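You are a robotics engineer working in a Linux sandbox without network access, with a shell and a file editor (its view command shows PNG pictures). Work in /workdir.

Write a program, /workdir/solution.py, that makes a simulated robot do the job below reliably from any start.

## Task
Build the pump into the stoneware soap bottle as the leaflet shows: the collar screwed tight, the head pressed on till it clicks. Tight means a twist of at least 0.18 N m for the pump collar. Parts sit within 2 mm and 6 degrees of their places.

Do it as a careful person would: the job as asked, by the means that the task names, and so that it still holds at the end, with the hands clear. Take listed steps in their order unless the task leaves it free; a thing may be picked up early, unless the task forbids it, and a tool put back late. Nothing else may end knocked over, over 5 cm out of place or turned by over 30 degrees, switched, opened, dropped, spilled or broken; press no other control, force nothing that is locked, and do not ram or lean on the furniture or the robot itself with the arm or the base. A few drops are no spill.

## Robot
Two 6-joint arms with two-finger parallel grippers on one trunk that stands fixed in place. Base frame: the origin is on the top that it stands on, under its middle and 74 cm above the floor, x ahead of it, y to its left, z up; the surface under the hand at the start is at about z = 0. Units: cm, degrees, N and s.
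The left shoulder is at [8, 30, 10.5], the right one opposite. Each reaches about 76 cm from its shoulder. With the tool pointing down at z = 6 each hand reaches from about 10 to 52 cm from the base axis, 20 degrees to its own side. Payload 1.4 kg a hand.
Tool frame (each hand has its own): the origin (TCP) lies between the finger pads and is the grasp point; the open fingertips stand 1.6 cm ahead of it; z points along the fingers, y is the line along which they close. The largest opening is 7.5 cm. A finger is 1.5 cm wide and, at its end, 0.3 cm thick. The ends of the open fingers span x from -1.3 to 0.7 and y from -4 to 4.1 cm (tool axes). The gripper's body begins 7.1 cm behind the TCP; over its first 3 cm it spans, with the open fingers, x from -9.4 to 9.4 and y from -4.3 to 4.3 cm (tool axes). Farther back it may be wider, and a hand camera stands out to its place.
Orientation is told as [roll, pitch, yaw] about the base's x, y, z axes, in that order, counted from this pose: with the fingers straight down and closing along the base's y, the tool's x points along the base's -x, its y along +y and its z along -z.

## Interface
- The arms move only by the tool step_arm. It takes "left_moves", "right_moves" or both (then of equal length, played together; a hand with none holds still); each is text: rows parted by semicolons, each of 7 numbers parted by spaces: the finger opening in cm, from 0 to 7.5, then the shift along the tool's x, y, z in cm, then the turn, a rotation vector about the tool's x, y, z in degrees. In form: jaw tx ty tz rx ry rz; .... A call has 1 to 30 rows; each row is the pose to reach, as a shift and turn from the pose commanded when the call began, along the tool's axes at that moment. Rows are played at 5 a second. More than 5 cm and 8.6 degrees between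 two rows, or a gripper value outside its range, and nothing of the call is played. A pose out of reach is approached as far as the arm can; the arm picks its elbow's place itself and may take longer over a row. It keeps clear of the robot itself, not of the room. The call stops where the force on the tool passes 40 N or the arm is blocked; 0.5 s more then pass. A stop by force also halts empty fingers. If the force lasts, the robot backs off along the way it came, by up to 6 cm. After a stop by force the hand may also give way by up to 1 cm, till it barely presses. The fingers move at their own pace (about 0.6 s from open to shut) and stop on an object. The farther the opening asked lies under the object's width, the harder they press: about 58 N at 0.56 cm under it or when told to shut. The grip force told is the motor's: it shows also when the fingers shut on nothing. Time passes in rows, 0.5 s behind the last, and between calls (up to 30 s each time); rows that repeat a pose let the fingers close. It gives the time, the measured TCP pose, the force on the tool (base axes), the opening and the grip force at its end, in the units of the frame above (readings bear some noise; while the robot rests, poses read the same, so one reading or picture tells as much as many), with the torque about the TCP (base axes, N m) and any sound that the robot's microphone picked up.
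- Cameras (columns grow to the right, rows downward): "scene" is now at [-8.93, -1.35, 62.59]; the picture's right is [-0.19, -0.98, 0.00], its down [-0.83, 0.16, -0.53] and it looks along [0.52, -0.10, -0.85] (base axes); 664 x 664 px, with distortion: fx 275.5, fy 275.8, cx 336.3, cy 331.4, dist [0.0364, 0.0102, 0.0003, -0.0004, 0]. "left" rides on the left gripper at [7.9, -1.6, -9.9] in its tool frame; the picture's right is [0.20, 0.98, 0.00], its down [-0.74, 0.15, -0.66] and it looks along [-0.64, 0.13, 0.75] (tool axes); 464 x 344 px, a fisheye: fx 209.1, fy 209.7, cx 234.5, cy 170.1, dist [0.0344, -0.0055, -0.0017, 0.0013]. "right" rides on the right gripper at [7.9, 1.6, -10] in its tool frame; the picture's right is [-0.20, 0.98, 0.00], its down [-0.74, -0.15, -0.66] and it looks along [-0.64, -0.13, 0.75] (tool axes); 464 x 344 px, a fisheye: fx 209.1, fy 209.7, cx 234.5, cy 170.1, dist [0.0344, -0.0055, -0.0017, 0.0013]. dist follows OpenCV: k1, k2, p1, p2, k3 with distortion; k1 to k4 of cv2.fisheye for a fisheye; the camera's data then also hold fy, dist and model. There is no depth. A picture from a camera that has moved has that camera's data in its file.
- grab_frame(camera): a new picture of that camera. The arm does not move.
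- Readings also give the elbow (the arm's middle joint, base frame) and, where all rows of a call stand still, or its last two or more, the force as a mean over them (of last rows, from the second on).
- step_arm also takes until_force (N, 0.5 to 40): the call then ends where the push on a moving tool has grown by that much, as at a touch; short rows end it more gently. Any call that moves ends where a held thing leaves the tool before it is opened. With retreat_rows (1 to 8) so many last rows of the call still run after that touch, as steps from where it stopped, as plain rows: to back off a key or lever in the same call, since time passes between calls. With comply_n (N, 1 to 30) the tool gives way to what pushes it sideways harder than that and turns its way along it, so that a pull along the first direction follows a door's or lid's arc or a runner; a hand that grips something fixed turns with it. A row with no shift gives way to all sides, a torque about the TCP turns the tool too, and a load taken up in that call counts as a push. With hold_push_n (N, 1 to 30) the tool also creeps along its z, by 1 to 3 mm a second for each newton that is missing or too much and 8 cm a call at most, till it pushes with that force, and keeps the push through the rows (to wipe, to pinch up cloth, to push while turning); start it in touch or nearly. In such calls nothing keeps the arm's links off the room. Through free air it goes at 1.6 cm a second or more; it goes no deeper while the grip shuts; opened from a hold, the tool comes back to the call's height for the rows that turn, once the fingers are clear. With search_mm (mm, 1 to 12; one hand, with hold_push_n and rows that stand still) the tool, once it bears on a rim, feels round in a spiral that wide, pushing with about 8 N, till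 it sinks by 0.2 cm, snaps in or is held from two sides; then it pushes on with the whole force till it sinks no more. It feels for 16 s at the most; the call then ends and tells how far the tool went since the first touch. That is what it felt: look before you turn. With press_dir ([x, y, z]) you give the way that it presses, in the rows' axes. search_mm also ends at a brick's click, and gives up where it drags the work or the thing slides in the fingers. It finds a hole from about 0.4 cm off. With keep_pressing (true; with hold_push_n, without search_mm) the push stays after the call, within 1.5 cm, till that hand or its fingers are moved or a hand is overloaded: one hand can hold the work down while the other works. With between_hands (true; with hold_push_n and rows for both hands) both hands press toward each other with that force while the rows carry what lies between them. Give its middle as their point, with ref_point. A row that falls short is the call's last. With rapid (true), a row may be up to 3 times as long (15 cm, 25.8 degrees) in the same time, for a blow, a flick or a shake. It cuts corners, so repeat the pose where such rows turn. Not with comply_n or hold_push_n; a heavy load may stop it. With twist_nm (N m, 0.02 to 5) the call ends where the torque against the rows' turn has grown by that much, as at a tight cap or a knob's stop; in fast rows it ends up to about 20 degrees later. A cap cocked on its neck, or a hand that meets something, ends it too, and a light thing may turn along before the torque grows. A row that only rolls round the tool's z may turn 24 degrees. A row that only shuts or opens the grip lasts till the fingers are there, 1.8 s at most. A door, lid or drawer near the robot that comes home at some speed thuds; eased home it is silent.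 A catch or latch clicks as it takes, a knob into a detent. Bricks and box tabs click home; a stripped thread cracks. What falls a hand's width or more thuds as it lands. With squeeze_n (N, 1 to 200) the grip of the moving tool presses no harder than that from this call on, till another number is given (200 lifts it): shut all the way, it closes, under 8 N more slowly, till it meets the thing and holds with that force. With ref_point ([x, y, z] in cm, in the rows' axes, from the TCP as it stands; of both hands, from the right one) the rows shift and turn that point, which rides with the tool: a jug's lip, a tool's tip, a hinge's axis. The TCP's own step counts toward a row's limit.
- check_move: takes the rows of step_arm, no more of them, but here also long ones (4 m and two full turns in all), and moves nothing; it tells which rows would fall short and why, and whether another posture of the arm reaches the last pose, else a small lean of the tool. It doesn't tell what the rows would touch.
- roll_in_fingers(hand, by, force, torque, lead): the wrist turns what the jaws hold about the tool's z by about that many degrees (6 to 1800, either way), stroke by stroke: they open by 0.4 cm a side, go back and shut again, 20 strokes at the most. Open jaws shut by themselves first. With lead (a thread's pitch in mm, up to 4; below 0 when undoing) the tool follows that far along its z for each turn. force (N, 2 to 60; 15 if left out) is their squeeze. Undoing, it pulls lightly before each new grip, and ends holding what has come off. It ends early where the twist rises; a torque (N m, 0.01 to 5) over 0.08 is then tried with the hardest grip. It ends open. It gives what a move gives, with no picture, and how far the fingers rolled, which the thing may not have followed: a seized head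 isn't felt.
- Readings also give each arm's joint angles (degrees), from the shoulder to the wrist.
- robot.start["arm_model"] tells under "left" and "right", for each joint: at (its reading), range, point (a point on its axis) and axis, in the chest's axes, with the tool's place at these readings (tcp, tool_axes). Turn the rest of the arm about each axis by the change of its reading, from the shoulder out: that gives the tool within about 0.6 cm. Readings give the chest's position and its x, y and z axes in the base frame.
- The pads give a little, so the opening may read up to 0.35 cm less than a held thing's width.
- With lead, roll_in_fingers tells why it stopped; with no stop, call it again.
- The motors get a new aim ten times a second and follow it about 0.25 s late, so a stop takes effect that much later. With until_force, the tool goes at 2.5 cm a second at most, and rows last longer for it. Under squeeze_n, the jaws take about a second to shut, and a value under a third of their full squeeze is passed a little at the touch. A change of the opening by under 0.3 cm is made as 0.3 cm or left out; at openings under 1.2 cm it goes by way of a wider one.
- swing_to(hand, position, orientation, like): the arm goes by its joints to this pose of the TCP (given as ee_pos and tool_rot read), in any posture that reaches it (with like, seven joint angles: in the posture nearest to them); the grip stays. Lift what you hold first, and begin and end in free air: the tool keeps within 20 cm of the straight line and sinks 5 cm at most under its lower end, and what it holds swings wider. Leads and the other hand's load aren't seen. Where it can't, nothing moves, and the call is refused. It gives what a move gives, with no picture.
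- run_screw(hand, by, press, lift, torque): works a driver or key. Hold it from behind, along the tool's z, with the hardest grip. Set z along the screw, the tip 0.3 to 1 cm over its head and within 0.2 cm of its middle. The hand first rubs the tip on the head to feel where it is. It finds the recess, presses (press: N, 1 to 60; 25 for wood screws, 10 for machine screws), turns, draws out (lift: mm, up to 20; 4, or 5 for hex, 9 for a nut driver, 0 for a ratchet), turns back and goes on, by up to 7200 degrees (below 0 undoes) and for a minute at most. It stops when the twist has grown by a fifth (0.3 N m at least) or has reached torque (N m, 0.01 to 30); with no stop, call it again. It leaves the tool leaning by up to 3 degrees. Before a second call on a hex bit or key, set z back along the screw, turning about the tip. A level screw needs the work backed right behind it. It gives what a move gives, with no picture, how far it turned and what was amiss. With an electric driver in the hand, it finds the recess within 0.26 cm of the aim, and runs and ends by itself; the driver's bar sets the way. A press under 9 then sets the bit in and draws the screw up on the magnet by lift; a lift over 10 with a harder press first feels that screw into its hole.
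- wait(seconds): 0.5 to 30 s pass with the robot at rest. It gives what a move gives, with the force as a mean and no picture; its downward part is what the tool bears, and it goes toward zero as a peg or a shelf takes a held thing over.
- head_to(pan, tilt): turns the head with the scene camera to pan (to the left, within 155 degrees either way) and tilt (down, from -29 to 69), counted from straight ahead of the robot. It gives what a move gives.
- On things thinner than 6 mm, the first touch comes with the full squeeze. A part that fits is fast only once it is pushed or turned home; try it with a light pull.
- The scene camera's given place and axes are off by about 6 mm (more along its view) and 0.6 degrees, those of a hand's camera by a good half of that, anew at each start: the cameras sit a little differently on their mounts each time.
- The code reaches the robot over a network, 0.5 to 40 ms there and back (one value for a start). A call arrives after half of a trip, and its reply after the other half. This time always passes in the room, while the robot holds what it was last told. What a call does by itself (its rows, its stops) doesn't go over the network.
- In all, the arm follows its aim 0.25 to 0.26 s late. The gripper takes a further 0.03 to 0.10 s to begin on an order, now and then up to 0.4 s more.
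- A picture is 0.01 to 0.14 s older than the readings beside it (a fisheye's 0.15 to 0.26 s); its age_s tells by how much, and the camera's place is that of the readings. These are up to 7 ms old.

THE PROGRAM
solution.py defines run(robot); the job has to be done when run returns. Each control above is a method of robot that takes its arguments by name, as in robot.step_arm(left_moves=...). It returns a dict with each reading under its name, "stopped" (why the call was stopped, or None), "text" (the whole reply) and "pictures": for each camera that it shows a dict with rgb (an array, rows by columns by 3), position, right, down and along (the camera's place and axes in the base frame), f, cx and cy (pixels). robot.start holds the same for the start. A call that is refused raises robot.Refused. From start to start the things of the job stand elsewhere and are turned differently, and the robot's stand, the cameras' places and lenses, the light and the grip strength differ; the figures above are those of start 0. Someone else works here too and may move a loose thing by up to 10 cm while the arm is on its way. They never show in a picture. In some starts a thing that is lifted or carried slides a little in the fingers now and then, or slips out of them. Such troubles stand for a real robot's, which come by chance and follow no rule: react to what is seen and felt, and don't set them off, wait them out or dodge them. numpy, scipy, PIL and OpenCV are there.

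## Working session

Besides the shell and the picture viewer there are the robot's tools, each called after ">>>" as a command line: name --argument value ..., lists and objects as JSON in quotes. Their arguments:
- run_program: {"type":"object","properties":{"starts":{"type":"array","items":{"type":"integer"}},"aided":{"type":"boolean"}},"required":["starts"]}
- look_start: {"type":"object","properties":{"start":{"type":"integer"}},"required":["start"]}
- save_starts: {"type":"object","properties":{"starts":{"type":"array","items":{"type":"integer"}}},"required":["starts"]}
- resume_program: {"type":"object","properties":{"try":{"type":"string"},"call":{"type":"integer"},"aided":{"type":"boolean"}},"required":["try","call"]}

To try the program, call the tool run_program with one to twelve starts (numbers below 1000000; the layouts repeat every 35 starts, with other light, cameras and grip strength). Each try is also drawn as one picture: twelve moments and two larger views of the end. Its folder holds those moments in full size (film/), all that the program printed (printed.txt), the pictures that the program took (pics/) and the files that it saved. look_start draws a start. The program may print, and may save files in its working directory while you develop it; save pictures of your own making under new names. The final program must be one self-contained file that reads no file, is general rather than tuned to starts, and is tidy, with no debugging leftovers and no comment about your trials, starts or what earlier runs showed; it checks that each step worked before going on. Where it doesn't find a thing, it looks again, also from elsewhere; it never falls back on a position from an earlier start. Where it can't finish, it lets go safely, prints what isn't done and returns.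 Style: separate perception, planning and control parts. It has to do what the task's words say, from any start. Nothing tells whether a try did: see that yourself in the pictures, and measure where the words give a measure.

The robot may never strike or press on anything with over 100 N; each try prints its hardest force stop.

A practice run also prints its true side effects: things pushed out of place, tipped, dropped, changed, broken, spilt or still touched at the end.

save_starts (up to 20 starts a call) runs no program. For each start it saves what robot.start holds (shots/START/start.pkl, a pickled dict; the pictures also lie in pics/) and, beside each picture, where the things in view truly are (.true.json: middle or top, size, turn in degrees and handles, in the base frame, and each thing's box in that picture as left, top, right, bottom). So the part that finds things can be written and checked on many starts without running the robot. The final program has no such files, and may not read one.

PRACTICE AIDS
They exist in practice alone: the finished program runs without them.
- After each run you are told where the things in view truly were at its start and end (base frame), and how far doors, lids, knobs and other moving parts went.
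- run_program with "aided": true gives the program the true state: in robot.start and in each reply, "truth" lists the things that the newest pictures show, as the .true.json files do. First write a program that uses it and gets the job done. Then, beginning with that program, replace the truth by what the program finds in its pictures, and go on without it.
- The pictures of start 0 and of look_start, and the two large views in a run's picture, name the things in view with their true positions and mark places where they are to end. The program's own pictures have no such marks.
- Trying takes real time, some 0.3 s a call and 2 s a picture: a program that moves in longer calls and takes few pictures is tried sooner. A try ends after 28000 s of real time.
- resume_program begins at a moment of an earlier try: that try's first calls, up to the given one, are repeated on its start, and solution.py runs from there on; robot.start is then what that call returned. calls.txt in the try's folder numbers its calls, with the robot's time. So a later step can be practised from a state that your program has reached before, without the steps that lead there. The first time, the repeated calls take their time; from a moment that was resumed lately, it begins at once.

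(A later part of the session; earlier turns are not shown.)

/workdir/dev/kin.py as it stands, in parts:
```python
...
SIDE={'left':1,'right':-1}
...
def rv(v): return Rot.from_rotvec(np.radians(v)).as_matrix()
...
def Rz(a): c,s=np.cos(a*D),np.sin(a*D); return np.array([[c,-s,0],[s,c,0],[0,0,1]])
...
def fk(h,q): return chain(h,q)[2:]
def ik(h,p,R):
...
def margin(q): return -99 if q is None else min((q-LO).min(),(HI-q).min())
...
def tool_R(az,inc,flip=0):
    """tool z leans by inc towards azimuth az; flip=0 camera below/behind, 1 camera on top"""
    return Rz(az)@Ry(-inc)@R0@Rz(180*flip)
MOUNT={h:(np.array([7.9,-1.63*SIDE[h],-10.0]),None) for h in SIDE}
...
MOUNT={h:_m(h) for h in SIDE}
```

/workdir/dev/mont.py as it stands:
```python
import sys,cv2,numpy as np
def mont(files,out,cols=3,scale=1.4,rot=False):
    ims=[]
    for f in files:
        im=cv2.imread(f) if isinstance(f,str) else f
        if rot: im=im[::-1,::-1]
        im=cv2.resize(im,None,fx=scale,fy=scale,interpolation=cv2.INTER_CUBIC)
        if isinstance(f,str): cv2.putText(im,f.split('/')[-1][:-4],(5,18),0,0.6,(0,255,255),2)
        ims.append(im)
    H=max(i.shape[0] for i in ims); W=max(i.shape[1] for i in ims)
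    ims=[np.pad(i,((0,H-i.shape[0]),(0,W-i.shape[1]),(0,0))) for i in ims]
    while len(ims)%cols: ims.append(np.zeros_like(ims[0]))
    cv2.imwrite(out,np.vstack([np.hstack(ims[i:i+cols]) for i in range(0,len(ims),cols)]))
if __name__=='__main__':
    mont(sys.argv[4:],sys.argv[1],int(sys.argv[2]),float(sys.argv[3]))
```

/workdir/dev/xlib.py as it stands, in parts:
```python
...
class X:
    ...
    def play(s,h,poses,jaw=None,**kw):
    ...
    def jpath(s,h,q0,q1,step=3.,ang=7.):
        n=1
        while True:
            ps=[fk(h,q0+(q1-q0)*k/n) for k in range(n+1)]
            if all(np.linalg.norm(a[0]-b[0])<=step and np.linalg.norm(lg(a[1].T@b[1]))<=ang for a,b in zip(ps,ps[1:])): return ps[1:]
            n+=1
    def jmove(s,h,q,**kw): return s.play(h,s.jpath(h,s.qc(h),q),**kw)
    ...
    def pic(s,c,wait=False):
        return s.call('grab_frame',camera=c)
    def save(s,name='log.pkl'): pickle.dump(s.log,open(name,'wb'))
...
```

>>> run_program --starts '[13]'

```text
start 13: the program ran to its end; ended at 158 s after 83 calls; force stops 0; side effects: none; picture: runs/005_start13/film.png
truly, at the start (base frame, cm): stoneware bottle middle [34.5, 2.9, 6.4], turned 141.0 degrees; neck gasket middle [26.9, 14.7, 2.3], turned -89.0 degrees; pump barrel middle [42.8, 17.1, 2.2], turned -15.0 degrees; pump spring middle [39.6, 24.4, 2.3], turned -178.0 degrees; pump piston middle [38.4, 15.8, 3.0], turned -133.0 degrees; pump collar middle [17.2, 5.2, 2.2], turned 157.0 degrees; pump head middle [43.9, -7.9, 2.3], turned -144.0 degrees; blue work board middle [32.5, 7.3, 2.4], turned -89.0 degrees; soap pump leaflet middle [62.8, 0.2, 13.3], turned -101.0 degrees; salts carton middle [54.5, 65.5, 1.0], turned -175.0 degrees
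truly, at the end (base frame, cm): stoneware bottle middle [34.5, 2.9, 6.4], turned 141.0 degrees; neck gasket middle [26.9, 14.7, 2.3], turned -89.0 degrees; pump barrel middle [42.8, 17.1, 2.2], turned -15.0 degrees; valve ball middle [26.6, -0.8, 2.9], turned -89.0 degrees; pump spring middle [39.6, 24.4, 2.3], turned -178.0 degrees; pump piston middle [38.4, 15.8, 3.0], turned -133.0 degrees; pump collar middle [17.2, 5.2, 2.2], turned 157.0 degrees; pump head middle [43.9, -7.9, 2.3], turned -144.0 degrees; blue work board middle [32.5, 7.3, 2.4], turned -89.0 degrees; soap pump leaflet middle [62.8, 0.2, 13.3], turned -101.0 degrees; salts carton middle [54.5, 65.5, 1.0], turned -175.0 degrees
-0.33  0.04 -0.23  0.27] [0.08 0.13 0.13] [-0.9, -0.2, 0.1]
      wait [ 0.3   0.1  -0.33  0.04 -0.23  0.27] [0.08 0.13 0.13]
dither 1.5 9 3 1 [ 0.17  0.36 -0.36  0.41 -0.12  0.07] [-0.02  0.05 -0.01] [0.9, 0.0, 0.6]
      wait [ 0.17  0.33 -0.32  0.39 -0.12  0.07] [-0.03  0.05 -0.02]
dither 1.5 9 3 -1 [ 0.15  0.15 -0.2   0.45 -0.07 -0.04] [-0.11  0.02 -0.01] [0.2, -0.1, 0.6]
      wait [ 0.15  0.15 -0.2   0.45 -0.07 -0.04] [-0.11  0.02 -0.01]
int 0 0 [ 0.   -0.48  0.92 -0.14 -0.74  0.36] [-0.26 -0.27 -0.26]
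int 0 1 [-0.01 -0.38 -0.11 -0.15  0.08 -0.04] [0.06 0.04 0.24]
int 0 2 [ 0.12  0.16 -0.19 -0.01  0.2   0.  ] [0.05 0.14 0.03]
int 0 3 [ 0.05  0.16 -0.19 -0.02  0.23 -0.07] [0.06 0.11 0.03]
int 0 4 [-0.02  0.22 -0.21  0.05  0.16 -0.13] [0.06 0.05 0.01]
int 0 5 [-0.03  0.19 -0.21  0.07  0.16 -0.14] [0.05 0.04 0.02]
int 0 6 [-0.03  0.18 -0.22  0.1   0.16 -0.14] [0.04 0.04 0.03]
int 0 7 [ 0.04  0.16 -0.2   0.11  0.08 -0.17] [0.03 0.04 0.03]
int 1 0 [ 0.17  0.69 -0.77 -0.56  0.61 -0.69] [0.49 0.37 0.16]
int 1 1 [ 0.16 -0.22  0.01  0.1  -0.43  0.31] [-0.05 -0.04  0.08]
int 1 2 [-0.12 -0.17  0.02  0.14 -0.28  0.41] [-0.04 -0.13  0.05]
int 1 3 [-0.17 -0.12  0.    0.21 -0.3   0.46] [-0.05 -0.16  0.03]
int 1 4 [-0.13 -0.12 -0.    0.21 -0.25  0.13] [-0.05 -0.15  0.03]
int 1 5 [-0.01 -0.14  0.04  0.19 -0.31  0.06] [-0.07 -0.12  0.02]
int 1 6 [-0.03 -0.19  0.15  0.12  0.08 -0.14] [-0.11 -0.04 -0.01]
int 1 7 [-0.06 -0.21  0.18  0.09  0.24 -0.26] [-0.12 -0.02 -0.02]
int 2 0 [-0.55 -0.48 -0.42 -1.02 -0.07 -0.78] [ 0.52 -0.28  0.63]
int 2 1 [ 0.27 -0.17  0.12 -0.25 -0.11  0.03] [0.02 0.12 0.05]
int 2 2 [ 0.26  0.09  0.14  0.07 -0.11  0.19] [-0.08  0.11 -0.14]
int 2 3 [ 0.07  0.14  0.1   0.27 -0.11  0.2 ] [-0.12 -0.   -0.17]
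int 2 4 [0.01 0.11 0.17 0.22 0.08 0.07] [-0.13  0.01 -0.19]
int 2 5 [0.05 0.09 0.18 0.23 0.05 0.11] [-0.14  0.03 -0.19]
int 2 6 [-0.08  0.11  0.17  0.22  0.27  0.07] [-0.13  0.02 -0.19]
int 2 7 [0.1  0.14 0.07 0.29 0.13 0.14] [-0.13  0.08 -0.16]
int 3 0 [0.43 1.13 0.93 0.76 0.66 0.49] [-0.63  0.28 -1.11]
int 3 1 [-0.32  0.03 -0.02 -0.19  0.28 -0.41] [ 0.11 -0.07  0.02]
int 3 2 [-0.2  -0.15 -0.16 -0.26 -0.1  -0.5 ] [ 0.19 -0.11  0.18]
int 3 3 [-0.1  -0.13 -0.19 -0.24 -0.1  -0.49] [ 0.18 -0.06  0.19]
int 3 4 [ 0.05 -0.19 -0.11 -0.27 -0.16  0.1 ] [0.13 0.03 0.17]
int 3 5 [-0.07 -0.19 -0.08 -0.3  -0.09  0.18] [ 0.14 -0.    0.16]
int 3 6 [-0.08 -0.2  -0.05 -0.32  0.02  0.16] [0.13 0.02 0.15]
int 3 7 [ 0.08 -0.12 -0.11 -0.23 -0.07  0.13] [0.11 0.07 0.14]
```

```bash
cd /workdir; cat runs/*_start13/printed.txt | head -40
```

```text
[ 16.69 -10.97  17.39  58.58  -0.71   1.53] err [-0.35  0.48 -1.32  3.02  0.93 -0.38]
[0.1  1.08 0.72 1.37 0.89 0.78]
wait 0.5 [0.05 0.83 0.69 0.67 0.63 0.34]
wait 0.5 [0.04 0.85 0.65 0.68 0.63 0.34]
wait 1 [0.03 0.87 0.61 0.7  0.63 0.33]
wait 1 [0.03 0.8  0.64 0.64 0.63 0.33]
wait 2 [0.01 0.87 0.54 0.67 0.64 0.31]
wait 4 [-0.03  0.84  0.49  0.65  0.65  0.27]
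wait 8 [0.02 0.68 0.44 0.67 0.52 0.31]
wait 16 [-0.05  0.61  0.33  0.55  0.54  0.24]
dither 1.5 10 1 1 [ 0.05 -0.09  0.52  0.37  0.14 -0.04] [-0.35 -0.04 -0.28] [0.2, 0.7, -0.4]
      wait [ 0.04 -0.07  0.48  0.38  0.15 -0.04] [-0.34 -0.04 -0.27]
dither 1.5 10 1 -1 [ 0.04 -0.15 -0.66  0.02 -0.22  0.2 ] [0.21 0.03 0.43] [0.2, 1.2, 0.9]
      wait [ 0.06 -0.17 -0.63  0.   -0.24  0.23] [0.2  0.04 0.42]
dither 2 14 1 1 [ 0.24  0.4   0.43  0.38 -0.13  0.15] [-0.29  0.01 -0.45] [0.2, -0.2, 0.0]
      wait [ 0.28  0.33  0.46  0.32 -0.24  0.18] [-0.28  0.   -0.43]
dither 2 14 1 -1 [ 0.1   0.13 -0.53  0.   -0.01 -0.01] [0.18 0.1  0.23] [0.5, 0.1, -0.3]
      wait [ 0.08  0.1  -0.49 -0.02 -0.   -0.02] [0.17 0.09 0.22]
dither 1.5 14 2 1 [ 0.12  0.05  0.25  0.2  -0.05 -0.06] [-0.17 -0.01 -0.18] [0.2, 0.1, 0.4]
      wait [ 0.12  0.08  0.21  0.22 -0.05 -0.07] [-0.16 -0.01 -0.17]
dither 1.5 14 2 -1 [ 0.01  0.24 -0.01 -0.02 -0.1   0.02] [ 0.04 -0.01 -0.1 ] [-0.4, 0.6, -0.7]
      wait [ 0.01  0.26 -0.05 -0.01 -0.1   0.01] [ 0.05 -0.01 -0.09]
dither 2 28 1 1 [ 0.05  0.09  0.43  0.19 -0.04  0.15] [-0.22 -0.04 -0.29] [0.0, -0.4, -0.2]
      wait [ 0.05  0.11  0.38  0.21 -0.04  0.14] [-0.21 -0.04 -0.28]
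dither 2 28 1 -1 [ 0.3   0.1  -0.33  0.04 -0.23  0.27] [0.08 0.13 0.13] [-0.9, -0.2, 0.1]
      wait [ 0.3   0.1  -0.33  0.04 -0.23  0.27] [0.08 0.13 0.13]
dither 1.5 9 3 1 [ 0.17  0.36 -0.36  0.41 -0.12  0.07] [-0.02  0.05 -0.01] [0.9, 0.0, 0.6]
      wait [ 0.17  0.33 -0.32  0.39 -0.12  0.07] [-0.03  0.05 -0.02]
dither 1.5 9 3 -1 [ 0.15  0.15 -0.2   0.45 -0.07 -0.04] [-0.11  0.02 -0.01] [0.2, -0.1, 0.6]
      wait [ 0.15  0.15 -0.2   0.45 -0.07 -0.04] [-0.11  0.02 -0.01]
int 0 0 [ 0.   -0.48  0.92 -0.14 -0.74  0.36] [-0.26 -0.27 -0.26]
int 0 1 [-0.01 -0.38 -0.11 -0.15  0.08 -0.04] [0.06 0.04 0.24]
int 0 2 [ 0.12  0.16 -0.19 -0.01  0.2   0.  ] [0.05 0.14 0.03]
int 0 3 [ 0.05  0.16 -0.19 -0.02  0.23 -0.07] [0.06 0.11 0.03]
int 0 4 [-0.02  0.22 -0.21  0.05  0.16 -0.13] [0.06 0.05 0.01]
int 0 5 [-0.03  0.19 -0.21  0.07  0.16 -0.14] [0.05 0.04 0.02]
int 0 6 [-0.03  0.18 -0.22  0.1   0.16 -0.14] [0.04 0.04 0.03]
int 0 7 [ 0.04  0.16 -0.2   0.11  0.08 -0.17] [0.03 0.04 0.03]
int 1 0 [ 0.17  0.69 -0.77 -0.56  0.61 -0.69] [0.49 0.37 0.16]
int 1 1 [ 0.16 -0.22  0.01  0.1  -0.43  0.31] [-0.05 -0.04  0.08]
```

```bash
cd /workdir; cat >> dev/xlib.py <<'EOF'
GP=np.array([[0,4,1.6,1],[0,-4,1.6,1],[0,0,1.6,1],[-3,5,-4,2.5],[-3,-5,-4,2.5],[-4.4,0,-9,5],[8.5,0,-11,3.5],[4,0,-12,3],[-4.4,0,-15,5]])
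def free(x,h,q,mg=2.):
    if margin(q)<3: return False
    p,R=fk(h,q); P=p+GP[:,:3]@R.T; r=GP[:,3]+mg
    if (P[:,2]-r<x.floor).any(): return False
    b=np.array(x.truth['stoneware bottle']['centre'])
    d=np.hypot(np.maximum(np.linalg.norm(P[:,:2]-b[:2],axis=1)-2.9,0),np.maximum(P[:,2]-11.6,0))
    if (d<r).any(): return False
    L=x.truth['soap pump leaflet']; a=np.radians(L['yaw']); n=np.array([-np.sin(a),np.cos(a)])
    v=(P[:,:2]-L['centre'][:2])@n+9.65
    if (v-P[:,2]*.4+r>0).any(): return False
    if (np.linalg.norm(P[:,:2],axis=1)<r+7).any(): return False
    return True
def pfree(x,h,q0,q1,mg=1.): return all(free(x,h,q0+(q1-q0)*t,mg) for t in np.linspace(0.05,1,20))
def route(x,h,q,rng):
    q0=x.qc(h)
    if pfree(x,h,q0,q): return [q]
    for i in range(300):
        m=(q0+q)/2+rng.normal(size=6)*12+[0,-10,-10,0,0,0]
        if pfree(x,h,q0,m) and pfree(x,h,m,q): return [m,q]
def go(x,h,q,rng,fix=0):
    r=route(x,h,q,rng)
    if r is None: return False
    ps=[];q0=x.qc(h)
    for m in r: ps+=x.jpath(h,q0,m);q0=m
    x.play(h,ps+[ps[-1]]*3)
    for i in range(fix):
        qc=x.qc(h)+q-x.q(h); x.play(h,[fk(h,qc)]*3)
    return True
def home(h): return ik(h,np.array([28,33.*SIDE[h],18]),tool_R(0,20))
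EOF
cat > dev/e3.py <<'EOF'
def run(robot):
    x=X(robot); x.floor=4.8
    rng=np.random.default_rng(int(robot.start['pictures']['scene']['f']*10))
    B=np.array(x.truth['blue work board']['centre'])
    for h in SIDE: x.jmove(h,home(h))
    for h in SIDE:
        n=0
        while n<30:
            p=B+[rng.uniform(-14,16),rng.uniform(-20,20),0];p[2]=rng.uniform(9,26)
            az0=np.degrees(np.arctan2(p[1]-30*SIDE[h],p[0]-6))
            R=tool_R(az0+rng.uniform(-90,90),rng.uniform(0,50))@Rz(rng.uniform(-180,180))
            q=ik(h,p,R)
            if q is None or not free(x,h,q): continue
            c=p+R@MOUNT[h][0]; a=R@MOUNT[h][1][:,2]; u=R@(MOUNT[h][1]@[0,-.3,.95])
            if u[2]>-.5: continue
            g=c-u*c[2]/u[2]
            if abs(g[0]-B[0])>9 or abs(g[1]-B[1])>14: continue
            if not go(x,h,q,rng): continue
            x.pic(h); n+=1
            if n%5==0:
                for sg in (1,-1):
                    x.jmove(h,q+1.8*sg*np.array([1,1,-1,1,1,1])); x.play(h,[fk(h,q)]*4); x.pic(h)
        go(x,h,home(h),rng)
    x.pic('scene')
    x.save()
EOF
cat dev/kin.py dev/xlib.py dev/e3.py > solution.py
```

```text
(no output)
```

>>> run_program --starts '[12,25,31]' --aided true

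```text
start 12: the program ran to its end; ended at 340 s after 207 calls; force stops 0; side effects: none; picture: runs/006_start12/film.png
truly, at the start (base frame, cm): stoneware bottle middle [29.0, -8.0, 6.4], turned -90.0 degrees; neck gasket middle [22.5, -0.5, 2.3], turned -90.0 degrees; pump barrel middle [43.6, -6.3, 1.5], turned -149.0 degrees; valve ball middle [22.0, -16.0, 2.9], turned -90.0 degrees; pump spring middle [14.8, -2.7, 2.3], turned -52.0 degrees; pump piston middle [34.5, -15.5, 3.0], turned -90.0 degrees; pump collar middle [16.7, 5.0, 2.7], turned -92.0 degrees; pump head middle [25.5, 6.9, 2.3], turned 76.0 degrees; salts carton middle [49.5, 50.5, 1.0], turned -175.0 degrees; soap pump leaflet middle [57.6, -9.4, 13.3], turned -93.0 degrees; blue work board middle [28.0, -8.0, 2.4], turned -90.0 degrees; nail brush middle [61.0, 50.5, 1.1], turned 170.0 degrees; lavender soap middle [49.0, 58.5, 1.1], turned 175.0 degrees; gift box leaflet middle [30.1, 65.0, 13.3], turned 90.0 degrees; balm tin middle [60.5, 58.5, 1.0], turned 90.0 degrees; upper deck middle [13.5, 60.0, 1.0], turned -90.0 degrees
truly, at the end (base frame, cm): stoneware bottle middle [29.0, -8.0, 6.4], turned -90.0 degrees; neck gasket middle [22.5, -0.5, 2.3], turned -90.0 degrees; pump barrel middle [43.6, -6.3, 1.5], turned -149.0 degrees; valve ball middle [22.0, -16.0, 2.9], turned -90.0 degrees; pump spring middle [14.8, -2.7, 2.3], turned -52.0 degrees; pump piston middle [34.5, -15.5, 3.0], turned -90.0 degrees; pump collar middle [16.7, 5.0, 2.7], turned -92.0 degrees; pump head middle [25.5, 6.9, 2.3], turned 76.0 degrees; blue work board middle [28.0, -8.0, 2.4], turned -90.0 degrees; salts carton middle [49.5, 50.5, 1.0], turned -175.0 degrees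; gift box leaflet middle [30.1, 65.0, 13.3], turned 90.0 degrees; upper deck middle [13.5, 60.0, 1.0], turned -90.0 degrees; lavender soap middle [49.0, 58.5, 1.1], turned 175.0 degrees; soap pump leaflet middle [57.6, -9.4, 13.3], turned -93.0 degrees; nail brush middle [61.0, 50.5, 1.1], turned 170.0 degrees; balm tin middle [60.5, 58.5, 1.0], turned 90.0 degrees
STOP None ['left hand out of reach, approached as far as the arm can: row 26 (row 26: the arm would meet the other arm; short by 2.1 cm and 7.0 degrees)']
STOP None ["right hand out of reach, approached as far as the arm can: row 16 (row 16: the arm would meet the robot's body; short by 0.4 cm and 5.0 degrees)"]

start 25: the program ran to its end; ended at 319 s after 203 calls; force stops 0; side effects: none; picture: runs/006_start25/film.png
truly, at the start (base frame, cm): stoneware bottle middle [34.6, 4.0, 6.4], turned -89.0 degrees; neck gasket middle [28.0, 11.5, 2.3], turned -89.0 degrees; pump barrel middle [26.5, 2.8, 2.2], turned -91.0 degrees; valve ball middle [27.7, -4.0, 2.9], turned -89.0 degrees; pump spring middle [43.6, -0.1, 2.3], turned -73.0 degrees; pump piston middle [38.8, 12.5, 3.0], turned -150.0 degrees; pump collar middle [46.7, 7.6, 2.7], turned -85.0 degrees; pump head middle [35.5, -17.2, 1.1], turned 111.0 degrees; blue work board middle [33.6, 4.0, 2.4], turned -89.0 degrees; soap pump leaflet middle [63.5, 8.3, 13.3], turned -89.0 degrees; salts carton middle [54.5, 60.5, 1.0], turned -175.0 degrees; nail brush middle [66.0, 60.5, 1.1], turned 170.0 degrees; lavender soap middle [54.0, 68.5, 1.1], turned 175.0 degrees
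truly, at the end (base frame, cm): stoneware bottle middle [34.6, 4.0, 6.4], turned -89.0 degrees; neck gasket middle [28.0, 11.5, 2.3], turned -89.0 degrees; pump barrel middle [26.5, 2.8, 2.2], turned -91.0 degrees; valve ball middle [27.7, -4.0, 2.9], turned -89.0 degrees; pump spring middle [43.6, -0.1, 2.3], turned -73.0 degrees; pump piston middle [38.8, 12.5, 3.0], turned -150.0 degrees; pump collar middle [46.7, 7.6, 2.7], turned -85.0 degrees; pump head middle [35.5, -17.2, 1.1], turned 111.0 degrees; blue work board middle [33.6, 4.0, 2.4], turned -89.0 degrees; salts carton middle [54.5, 60.5, 1.0], turned -175.0 degrees; soap pump leaflet middle [63.5, 8.3, 13.3], turned -89.0 degrees; gift box leaflet middle [35.1, 75.0, 13.3], turned 90.0 degrees

start 31: the program ran to its end; ended at 303 s after 201 calls; force stops 0; side effects: none; picture: runs/006_start31/film.png
truly, at the start (base frame, cm): stoneware bottle middle [40.4, -8.0, 6.4], turned -15.0 degrees; neck gasket middle [27.5, 4.5, 2.3], turned -90.0 degrees; pump barrel middle [26.3, 17.8, 1.5], turned -118.0 degrees; valve ball middle [27.0, -11.0, 2.9], turned -90.0 degrees; pump spring middle [42.5, 18.2, 1.1], turned 114.0 degrees; pump piston middle [33.6, -10.0, 3.0], turned 128.0 degrees; pump collar middle [20.4, -8.0, 2.7], turned 120.0 degrees; pump head middle [13.7, -18.8, 1.1], turned 31.0 degrees; blue work board middle [33.0, -3.0, 2.4], turned -90.0 degrees; salts carton middle [54.5, 55.5, 1.0], turned -175.0 degrees; soap pump leaflet middle [62.4, -1.2, 13.3], turned -89.0 degrees; lavender soap middle [54.0, 63.5, 1.1], turned 175.0 degrees; nail brush middle [66.0, 55.5, 1.1], turned 170.0 degrees; gift box leaflet middle [35.1, 70.0, 13.3], turned 90.0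 degrees; upper deck middle [18.5, 65.0, 1.0], turned -90.0 degrees; boat funnel middle [9.5, 58.5, 2.2], turned -90.0 degrees
truly, at the end (base frame, cm): stoneware bottle middle [40.4, -8.0, 6.4], turned -15.0 degrees; neck gasket middle [27.5, 4.5, 2.3], turned -90.0 degrees; pump barrel middle [26.3, 17.8, 1.5], turned -118.0 degrees; valve ball middle [27.0, -11.0, 2.9], turned -90.0 degrees; pump spring middle [42.5, 18.2, 1.1], turned 114.0 degrees; pump piston middle [33.6, -10.0, 3.0], turned 128.0 degrees; pump collar middle [20.4, -8.0, 2.7], turned 120.0 degrees; pump head middle [13.7, -18.8, 1.1], turned 31.0 degrees; blue work board middle [33.0, -3.0, 2.4], turned -90.0 degrees; boat funnel middle [9.5, 58.5, 2.2], turned -90.0 degrees; upper deck middle [18.5, 65.0, 1.0], turned -90.0 degrees; salts carton middle [54.5, 55.5, 1.0], turned -175.0 degrees; gift box leaflet middle [35.1, 70.0, 13.3], turned 90.0 degrees; boat funnel middle [9.5, 64.0, 2.2], turned -90.0 degrees; lavender soap middle [54.0, 63.5, 1.1], turned 175.0 degrees
```

```bash
cd /workdir; cat > dev/vis.py <<'EOF'
import sys,pickle,cv2
sys.path.insert(0,'/workdir/dev')
from kin import *
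from mont import mont
from scipy.ndimage import map_coordinates
from scipy.optimize import least_squares
np.set_printoptions(precision=2,suppress=True,linewidth=200)
class Cam:
    def __init__(s,p):
        s.rgb=p['rgb'];s.t=np.array(p['position'],float);R=np.stack([p['right'],p['down'],p['along']],1);s.R=Rot.from_matrix(R).as_matrix()
        s.f=np.array([p['f'],p['fy']]);s.c=np.array([p['cx'],p['cy']]);s.k=np.array(p['dist']);s.fish=p['model']=='fisheye'
    def pc(s,X):
        r=np.hypot(X[...,0],X[...,1])+1e-12;k=s.k
        if s.fish:
            t=np.arctan2(r,X[...,2]);t2=t*t; td=t*(1+t2*(k[0]+t2*(k[1]+t2*(k[2]+t2*k[3]))))
            return X[...,:2]*(td/r)[...,None]*s.f+s.c
        x,y=X[...,0]/X[...,2],X[...,1]/X[...,2];r2=x*x+y*y;g=1+r2*(k[0]+r2*(k[1]+r2*k[4]))
        return np.stack([x*g+2*k[2]*x*y+k[3]*(r2+2*x*x),y*g+k[2]*(r2+2*y*y)+2*k[3]*x*y],-1)*s.f+s.c
    def proj(s,X,t=None,R=None): return s.pc((np.asarray(X,float)-(s.t if t is None else t))@(s.R if R is None else R))
    def rayc(s,uv):
        m=(np.asarray(uv,float)-s.c)/s.f;k=s.k
        if s.fish:
            td=np.linalg.norm(m,axis=-1)+1e-12;t=td.copy()
            for i in range(8): t2=t*t;t=td/(1+t2*(k[0]+t2*(k[1]+t2*(k[2]+t2*k[3]))))
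            return np.concatenate([m*(np.sin(t)/td)[...,None],np.cos(t)[...,None]],-1)
        v=np.concatenate([m,np.ones(m.shape[:-1]+(1,))],-1)
        for i in range(12): v[...,:2]+=m-(s.pc(v)-s.c)/s.f
        return v/np.linalg.norm(v,axis=-1,keepdims=True)
    def ray(s,uv): return s.rayc(uv)@s.R.T
    def onz(s,uv,z): d=s.ray(uv); return s.t+d*((z-s.t[2])/d[...,2])[...,None]
def frames(path):
    L=pickle.load(open(path,'rb'));out=[];T={}
    for n,kw,d in L:
        for t in d.get('truth',[]): T[t['name']]=t
        if n=='grab_frame':
            c=Cam(d['pictures'][kw['camera']]);c.h=kw['camera'];c.state=d['state'];c.cmd=d['cmd'];c.truth=dict(T);out.append(c)
    return L,out
def circle(c,r,n=48): a=np.linspace(0,2*np.pi,n,endpoint=False); return np.array(c)+r*np.stack([np.cos(a),np.sin(a),0*a],1)
def seg(a,b,n): return np.linspace(a,b,n)
def draw(im,uv,s,col=(0,255,0)):
    for u in uv:
        if np.abs(u).max()<5000: cv2.circle(im,tuple(np.round(((u+.5)*s-.5)*16).astype(int)),10,col,-1,cv2.LINE_AA,4)
def big(c,s): return cv2.resize(c.rgb[...,::-1],None,fx=s,fy=s,interpolation=cv2.INTER_CUBIC)
EOF
cat > tmp/v1.py <<'EOF'
import sys; sys.path.insert(0,'dev')
from vis import *
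L,F=frames('runs/006_start12/log.pkl')
B=np.array([28,-8,0.]);Rb=Rz(-90)
C=np.array([[-20,-14,1.2],[20,-14,1.2],[20,14,1.2],[-20,14,1.2]])
P=np.vstack([seg(C[i],C[(i+1)%4],60) for i in range(4)])@Rb.T+B
P=np.vstack([P,circle([29,-8,1.2],2.9),circle([29,-8,11.6],1.4),circle([22.5,-.5,2.4],1.45)])
ims=[]
for c in F[::7][:12]:
    im=big(c,1.4);draw(im,c.proj(P),1.4);ims.append(im)
mont(ims,'tmp/a.png',3,1)
EOF
python3 tmp/v1.py
```

```text
(no output)
```

View /workdir/tmp/a.png

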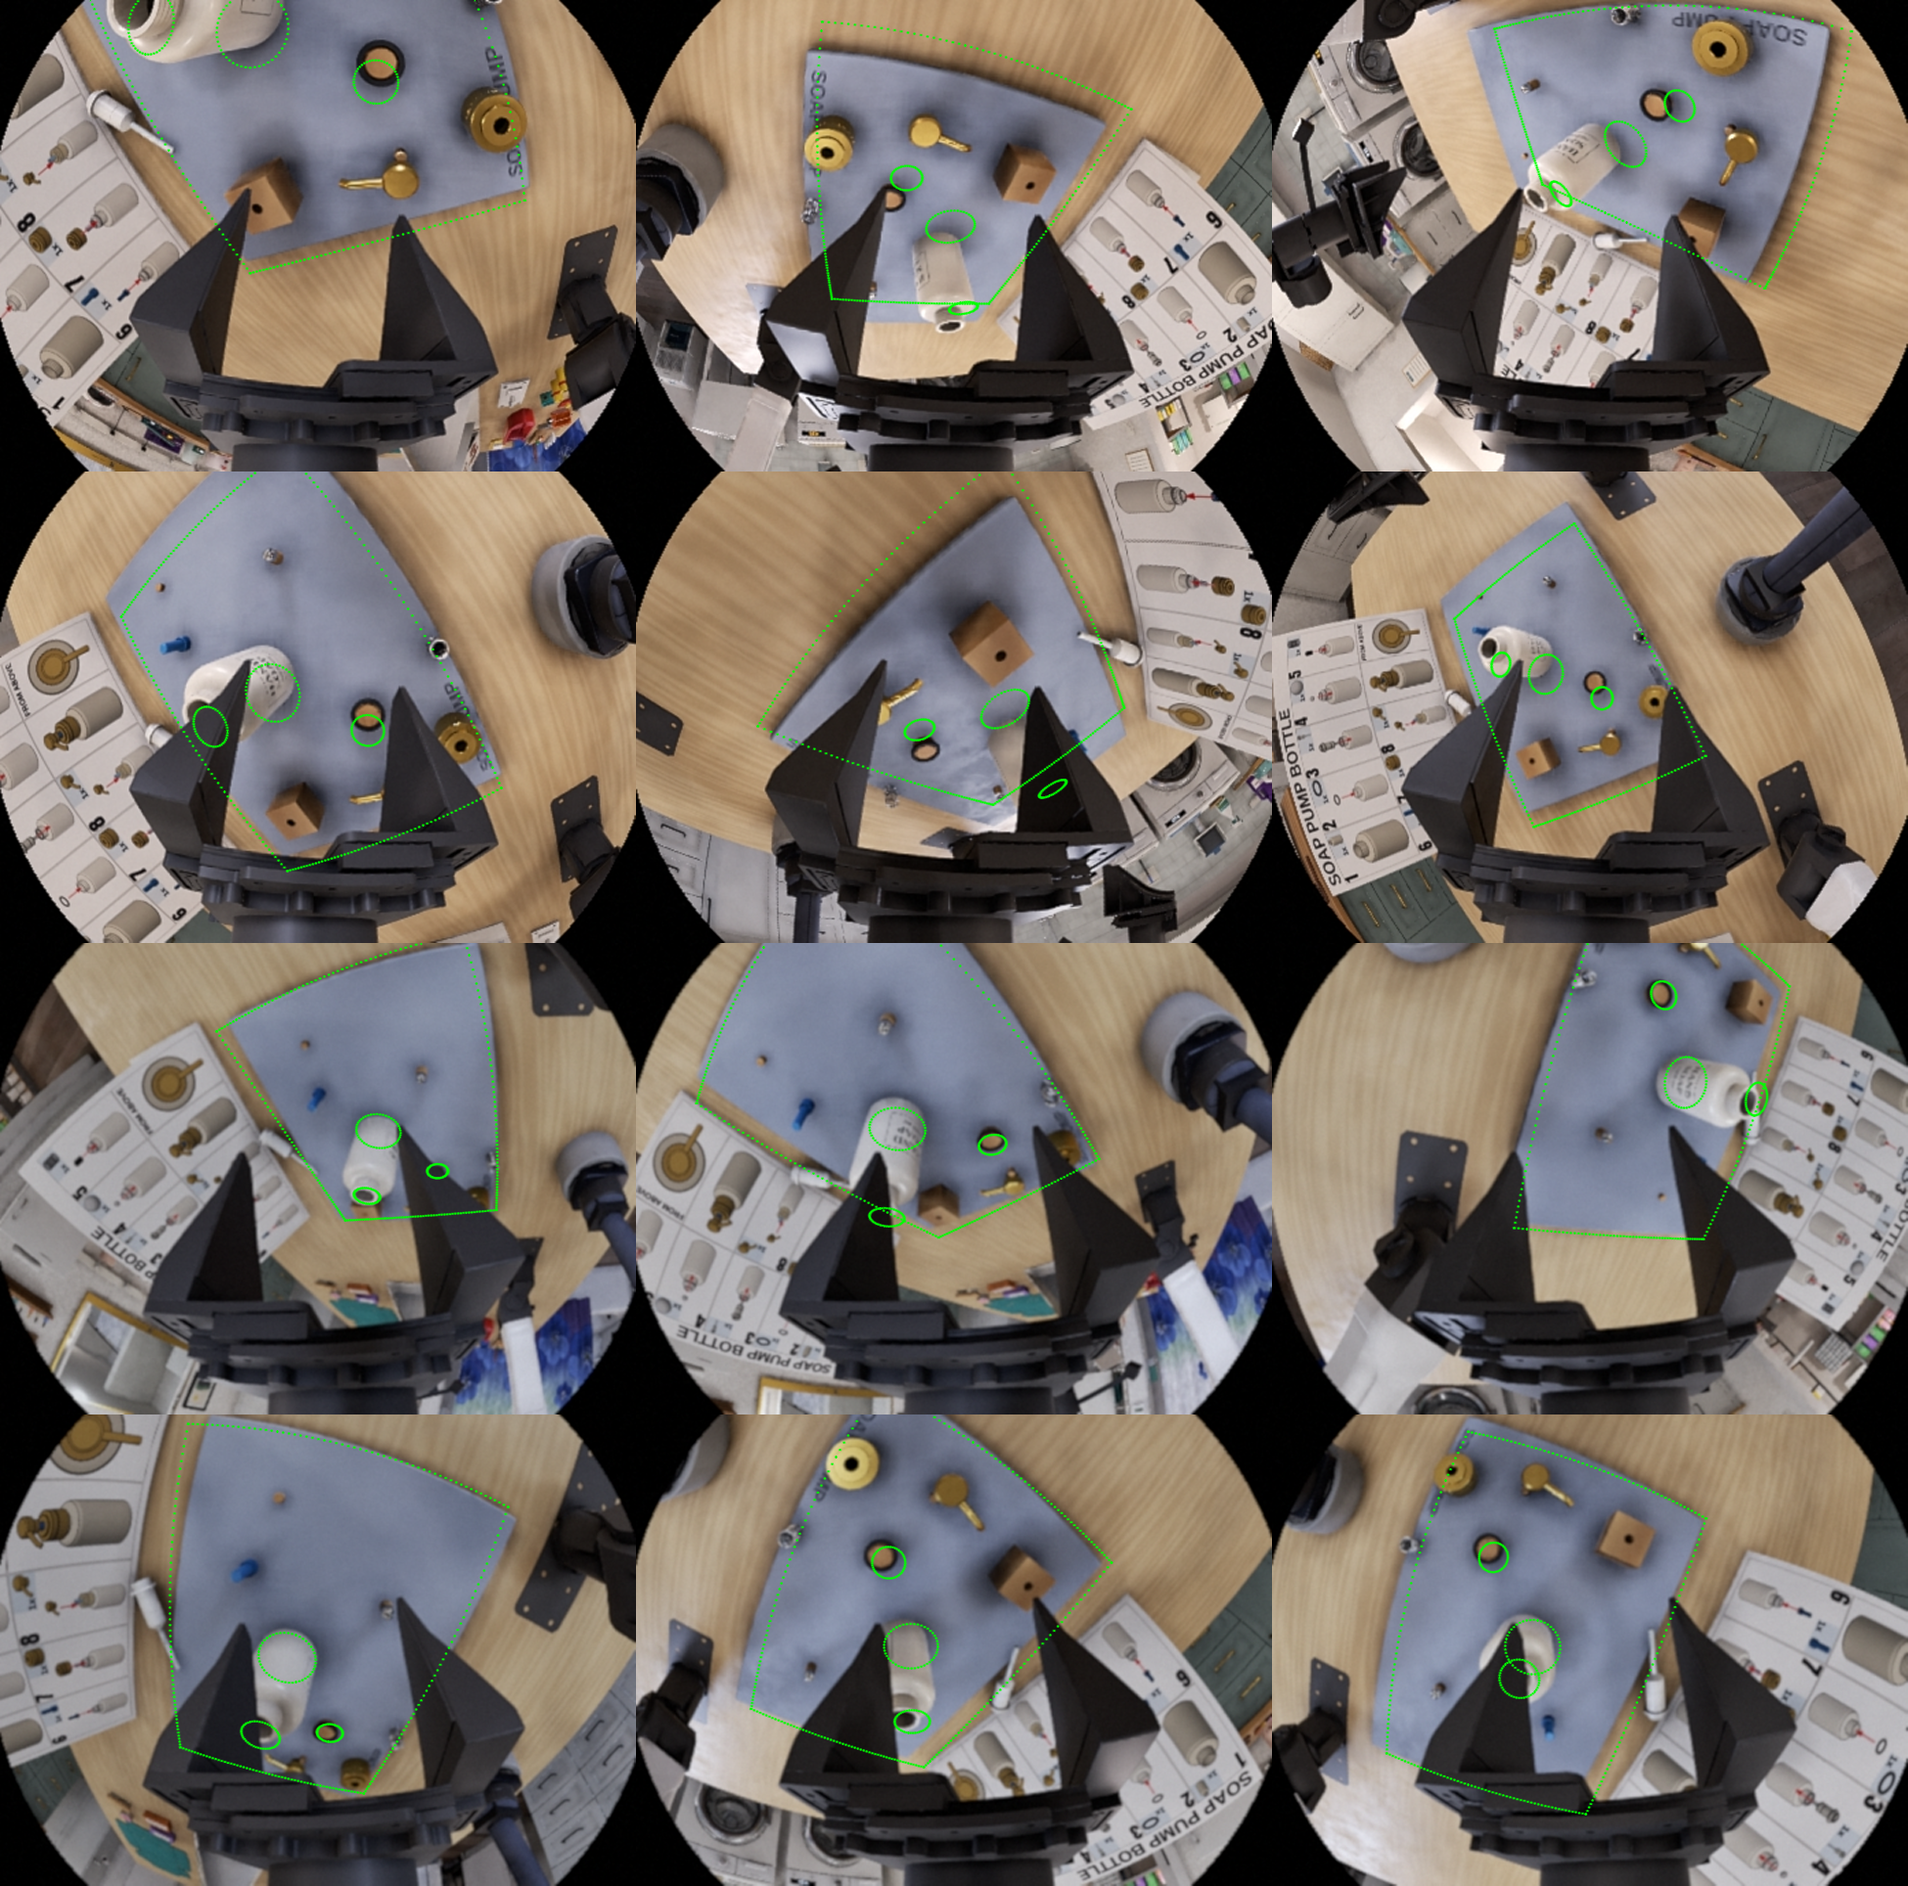

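```bash
cd /workdir; cat > tmp/v2.py <<'EOF'
import sys; sys.path.insert(0,'dev')
from vis import *
L,F=frames('runs/006_start12/log.pkl')
ims=[]
for i,(x,y) in [(0,(290,20)),(14,(240,0)),(28,(130,40)),(77,(130,0))]:
    im=F[i].rgb[y:y+110,x:x+130]
    a=cv2.resize(im[...,::-1],None,fx=5,fy=5,interpolation=cv2.INTER_NEAREST)
    f=im.astype(float); c=(np.log(f[...,2]+8)-np.log(f[...,0]+8))
    c=np.clip(c*200+150,0,255).astype(np.uint8)
    b=cv2.resize(np.dstack([c]*3),None,fx=5,fy=5,interpolation=cv2.INTER_NEAREST)
    ims+=[a,b]
mont(ims[:6],'tmp/a.png',2,1)
print(F[77].rgb[60,140:165].T)
EOF
python3 tmp/v2.py
```

```text
[[ 73  77  78  75  73  76  79  81  83  85  89  93  95  95  98 100 101 104 104 104 104 103 102 103 102]
 [ 74  79  82  80  78  80  84  85  87  90  95  99 100 103 105 107 108 111 111 110 110 110 108 108 108]
 [ 84  92  95  95  94  96 101 102 104 108 114 119 121 123 127 128 129 131 131 131 131 130 129 128 129]]
```

View /workdir/tmp/a.png

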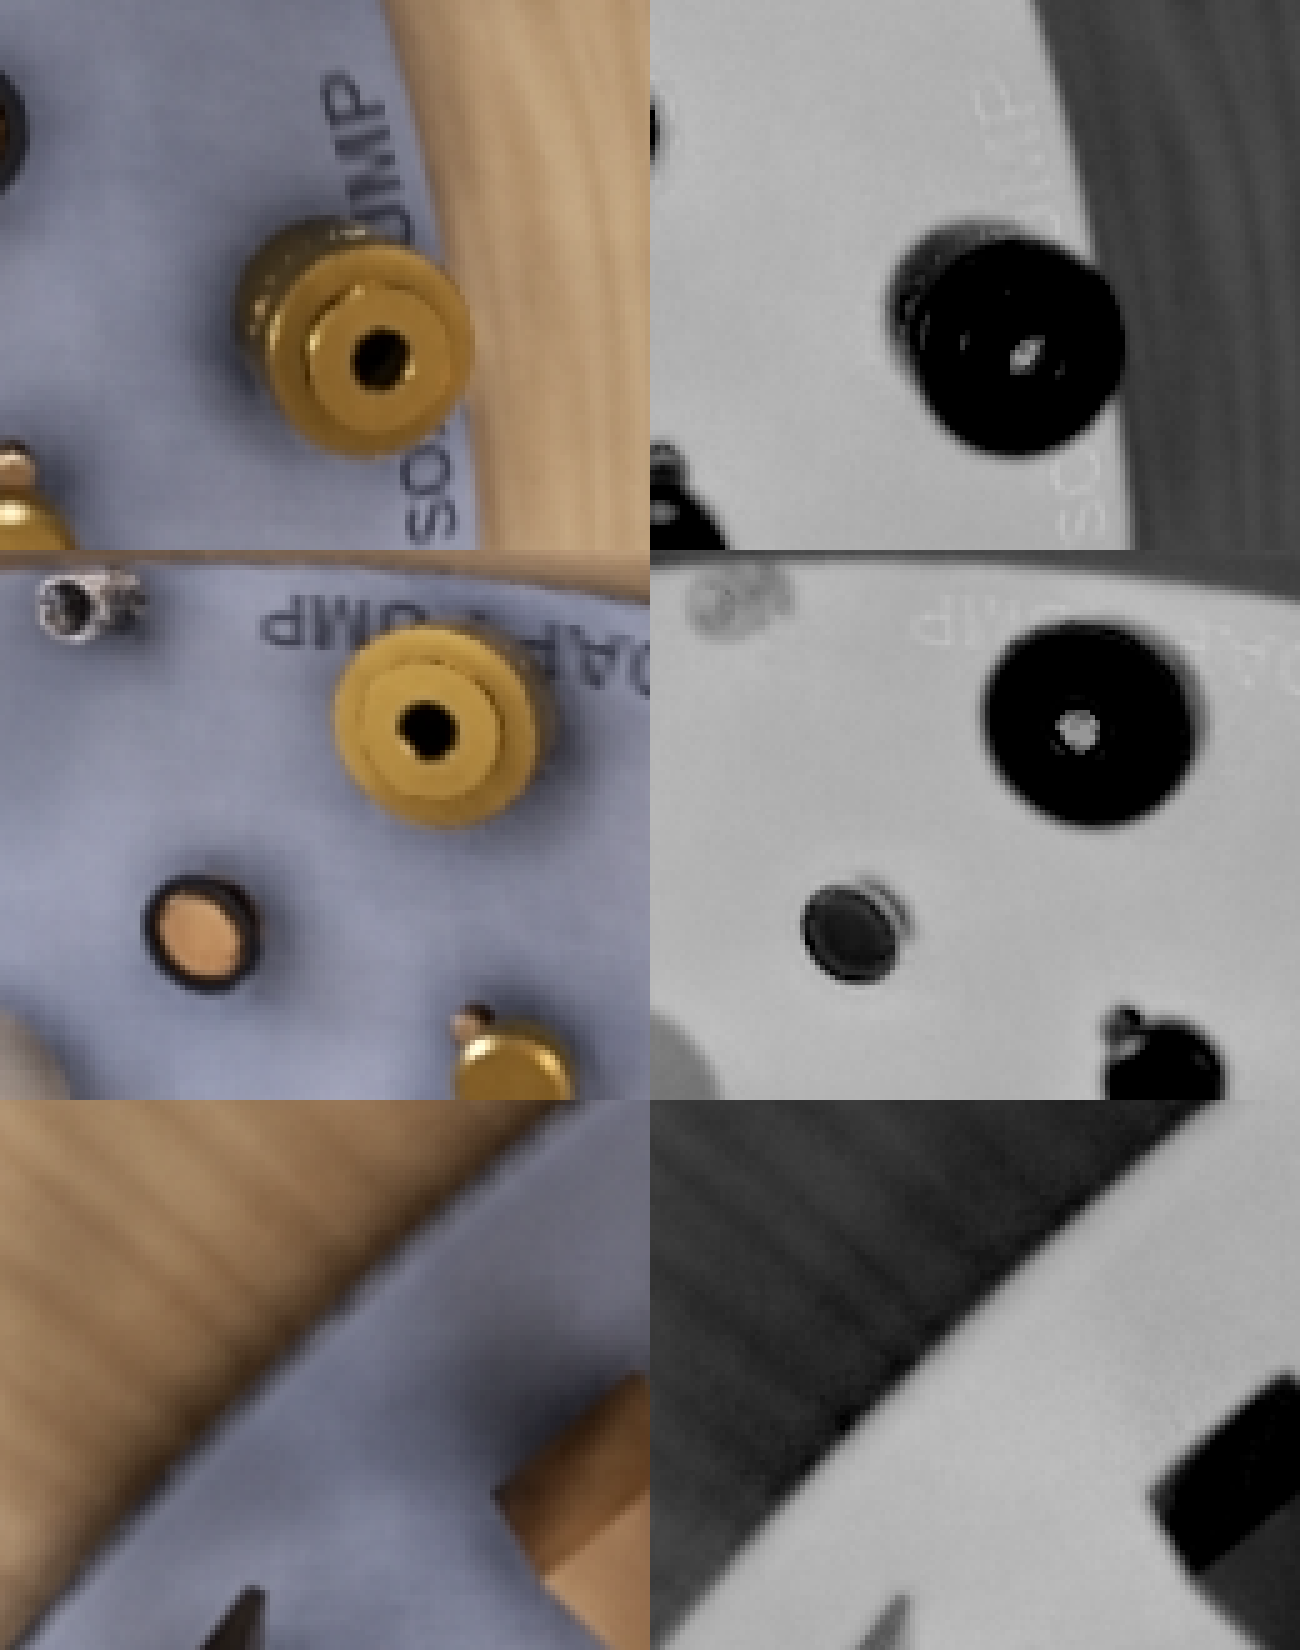

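```bash
cd /workdir; cat > dev/loc.py <<'EOF'
from vis import *
def finger_mask(c):
    g=c.rgb.astype(np.float32); m=(g.max(2)<70)
    return m
def board_pts(t,B,Rb,step=0.7):
    tb=(t-B)@Rb; P=[];Tn=[]
    for n,d,hl in[((1,0),20,14),((-1,0),20,14),((0,1),14,20),((0,-1),14,20)]:
        n=np.array([*n,0.]);tg=np.array([-n[1],n[0],0]); z=0 if tb@n>d else 1.2
        s=np.arange(-hl+.8,hl-.7,step)
        P.append(n*d+s[:,None]*tg+[0,0,z]);Tn.append(np.tile(tg,(len(s),1)))
    return np.vstack(P)@Rb.T+B,np.vstack(Tn)@Rb.T
def prof(img,uv,n,s,spread=(-1,0,1)):
    tg=np.stack([-n[:,1],n[:,0]],1); out=0
    for k in spread:
        p=(uv[:,None]+n[:,None]*s[None,:,None]+tg[:,None]*k).astype(np.float32)
        out=out+cv2.remap(img,p[...,0],p[...,1],cv2.INTER_LINEAR,borderMode=cv2.BORDER_CONSTANT)
    return out/len(spread)
def find_edges(c,t,R,B,Rb,rng,gamma=1.0):
    P,Tn=board_pts(t,B,Rb); uv=c.proj(P,t,R); tg=c.proj(P+Tn*.05,t,R)-uv; tg/=np.linalg.norm(tg,axis=1)[:,None]
    n=np.stack([-tg[:,1],tg[:,0]],1)
    ok=(uv[:,0]>4)&(uv[:,0]<c.rgb.shape[1]-5)&(uv[:,1]>4)&(uv[:,1]<c.rgb.shape[0]-5)
    if c.fish: ok&=np.linalg.norm(uv-c.c,axis=1)<228
    P,uv,n=P[ok],uv[ok],n[ok]
    s=np.arange(-rng-5,rng+5.01,.5); pr=prof(c.rgb.astype(np.float32),uv,n,s)
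    ch=np.log(pr[...,2]+8)-np.log(pr[...,0]+8)
    inn=ch[:,4:-16];out=ch[:,16:-4]
    sc=np.minimum(inn-c.thr-.08,c.thr-.08-out); sc=np.where(sc>0,inn-out,0)
    i=sc.argmax(1); ok=sc.max(1)>0; res=[];keep=[]
    for k in np.where(ok)[0]:
        w=pr[k,i[k]+2:i[k]+19]**gamma; a,b=w[:3].mean(0),w[-3:].mean(0)
        if min(a.max(),b.max())<45**gamma: continue
        # two-colour mixture with free shading
        co=np.linalg.lstsq(np.stack([a,b],1),w.T,rcond=None)[0]; f=co[1]/np.maximum(co.sum(0),1e-3)
        j=np.where((f[:-1]<.5)&(f[1:]>=.5))[0]
        if len(j)!=1: continue
        j=j[0]; res.append(s[i[k]+2+j]+.5*(.5-f[j])/(f[j+1]-f[j]));keep.append(k)
    keep=np.array(keep,int)
    return P[keep],uv[keep]+n[keep]*np.array(res)[:,None],n[keep]
def localize(c,B,Rb,gamma=1.0):
    c.thr=-0.1; x=np.zeros(6)
    def pose(x): return c.t+x[:3],rv(x[3:])@c.R
    for rng,sc in[(30,4),(15,2),(6,1),(3,.4),(3,.3)]:
        P,uv,n=find_edges(c,*pose(x),B,Rb,rng,gamma)
        if len(P)<15: return None
        f=lambda x:np.r_[((c.proj(P,*pose(x))-uv)*n).sum(1),x[:3]/3*sc,x[3:]/6*sc]
        r=least_squares(f,x,loss='cauchy',f_scale=sc);x=r.x
    c.edges=P,uv,n; c.pose=pose(x); e=r.fun[:-6]; c.rms=1.48*np.median(abs(e)); c.x=x
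    c.cov=np.linalg.inv(r.jac.T@r.jac)*.3**2
    return x
EOF
cat > tmp/v3.py <<'EOF'
import sys; sys.path.insert(0,'dev')
from loc import *
L,F=frames('runs/006_start12/log.pkl')
B=np.array([28,-8,0.]);Rb=Rz(-90)
ims=[]
for i,c in enumerate(F):
    x=localize(c,B,Rb)
    if x is None: print(i,'fail');continue
    if i<16 or i>76: print(i,c.h,x,len(c.edges[0]),'%.2f'%c.rms,np.sqrt(np.diag(c.cov)))
    if i%14==0:
        P,uv,n=c.edges; e=((c.proj(P,*c.pose)-uv)*n).sum(1)
        im=big(c,1.4);draw(im,uv,1.4);draw(im,uv+n*e[:,None]*-20,1.4,(0,0,255));ims.append(im)
mont(ims[:6],'tmp/a.png',3,1)
EOF
python3 tmp/v3.py
```

```text
0 left [ 0.74 -0.35 -1.03  4.41 -0.13  1.02] 84 0.07 [0.08 0.07 0.03 0.11 0.16 0.09]
1 left [-0.13  0.22  0.42  4.91 -0.74  1.21] 114 0.12 [0.1  0.02 0.06 0.06 0.2  0.05]
2 left [ 0.85  0.62  0.36  2.3  -3.54  2.13] 85 0.07 [0.16 0.14 0.1  0.35 0.26 0.14]
3 left [ 0.46 -0.8  -1.08  5.05 -0.    0.33] 102 0.08 [0.09 0.07 0.03 0.09 0.16 0.06]
4 left [ 0.14  1.28  0.3   4.64 -0.74  1.69] 124 0.08 [0.15 0.03 0.04 0.07 0.24 0.05]
5 left [ 0.21  1.27  0.39  4.82 -1.02  1.41] 130 0.08 [0.14 0.04 0.04 0.07 0.23 0.05]
6 left [ 0.11  1.14  0.29  4.54 -0.79  1.31] 119 0.10 [0.15 0.04 0.04 0.07 0.25 0.05]
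7 left [ 0.11  0.77  0.48  4.33 -1.94  1.12] 132 0.09 [0.09 0.02 0.06 0.05 0.18 0.04]
8 left [ 0.78  0.91  0.51  4.4  -1.44  1.55] 130 0.07 [0.09 0.03 0.04 0.06 0.16 0.04]
9 left [ 0.38  0.84  0.54  5.11 -0.03  0.18] 89 0.07 [0.28 0.03 0.08 0.05 0.58 0.05]
10 left [ 1.05 -1.2  -0.69  4.06  2.75 -0.59] 107 0.07 [0.42 0.04 0.09 0.08 0.72 0.04]
11 left [ 0.89  1.26  0.55  3.29 -2.27  1.79] 128 0.10 [0.07 0.02 0.04 0.05 0.12 0.05]
12 left [ 0.88  1.19  0.67  3.52 -2.38  1.72] 125 0.09 [0.08 0.02 0.05 0.06 0.13 0.06]
13 left [ 0.84  1.17  0.55  3.19 -2.47  1.36] 123 0.09 [0.07 0.02 0.04 0.06 0.12 0.05]
14 left [ 0.08 -0.51 -0.37  4.82  0.53  1.79] 141 0.09 [0.04 0.04 0.06 0.07 0.08 0.03]
15 left [ 0.35 -0.56 -0.54  4.99  0.35  2.05] 141 0.11 [0.03 0.06 0.07 0.11 0.08 0.03]
77 right [-1.18  0.52 -0.53 -1.62 -3.68  2.99] 128 0.07 [0.11 0.05 0.02 0.07 0.17 0.04]
78 right [ 0.03  0.67  0.45 -1.39 -1.97  3.17] 112 0.08 [0.1  0.09 0.02 0.1  0.15 0.05]
79 right [-1.14  0.04 -0.8  -2.45 -3.55  2.94] 119 0.10 [0.12 0.1  0.1  0.1  0.22 0.06]
80 right [-0.03  0.47  0.76 -1.97 -3.12  2.  ] 104 0.15 [0.08 0.03 0.04 0.06 0.16 0.05]
81 right [ 0.23  0.15  0.01 -0.61 -2.98  3.86] 112 0.10 [0.07 0.05 0.05 0.07 0.15 0.06]
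82 right [ 0.14  0.16 -0.06 -0.5  -2.65  3.84] 113 0.09 [0.08 0.05 0.06 0.07 0.15 0.06]
83 right [ 0.29  0.05  0.06 -0.48 -2.91  3.46] 113 0.10 [0.08 0.05 0.06 0.06 0.15 0.05]
84 scene [-0.42 -0.48 -0.98  0.09 -0.58 -0.22] 186 0.17 [0.08 0.2  0.08 0.14 0.08 0.07]
```

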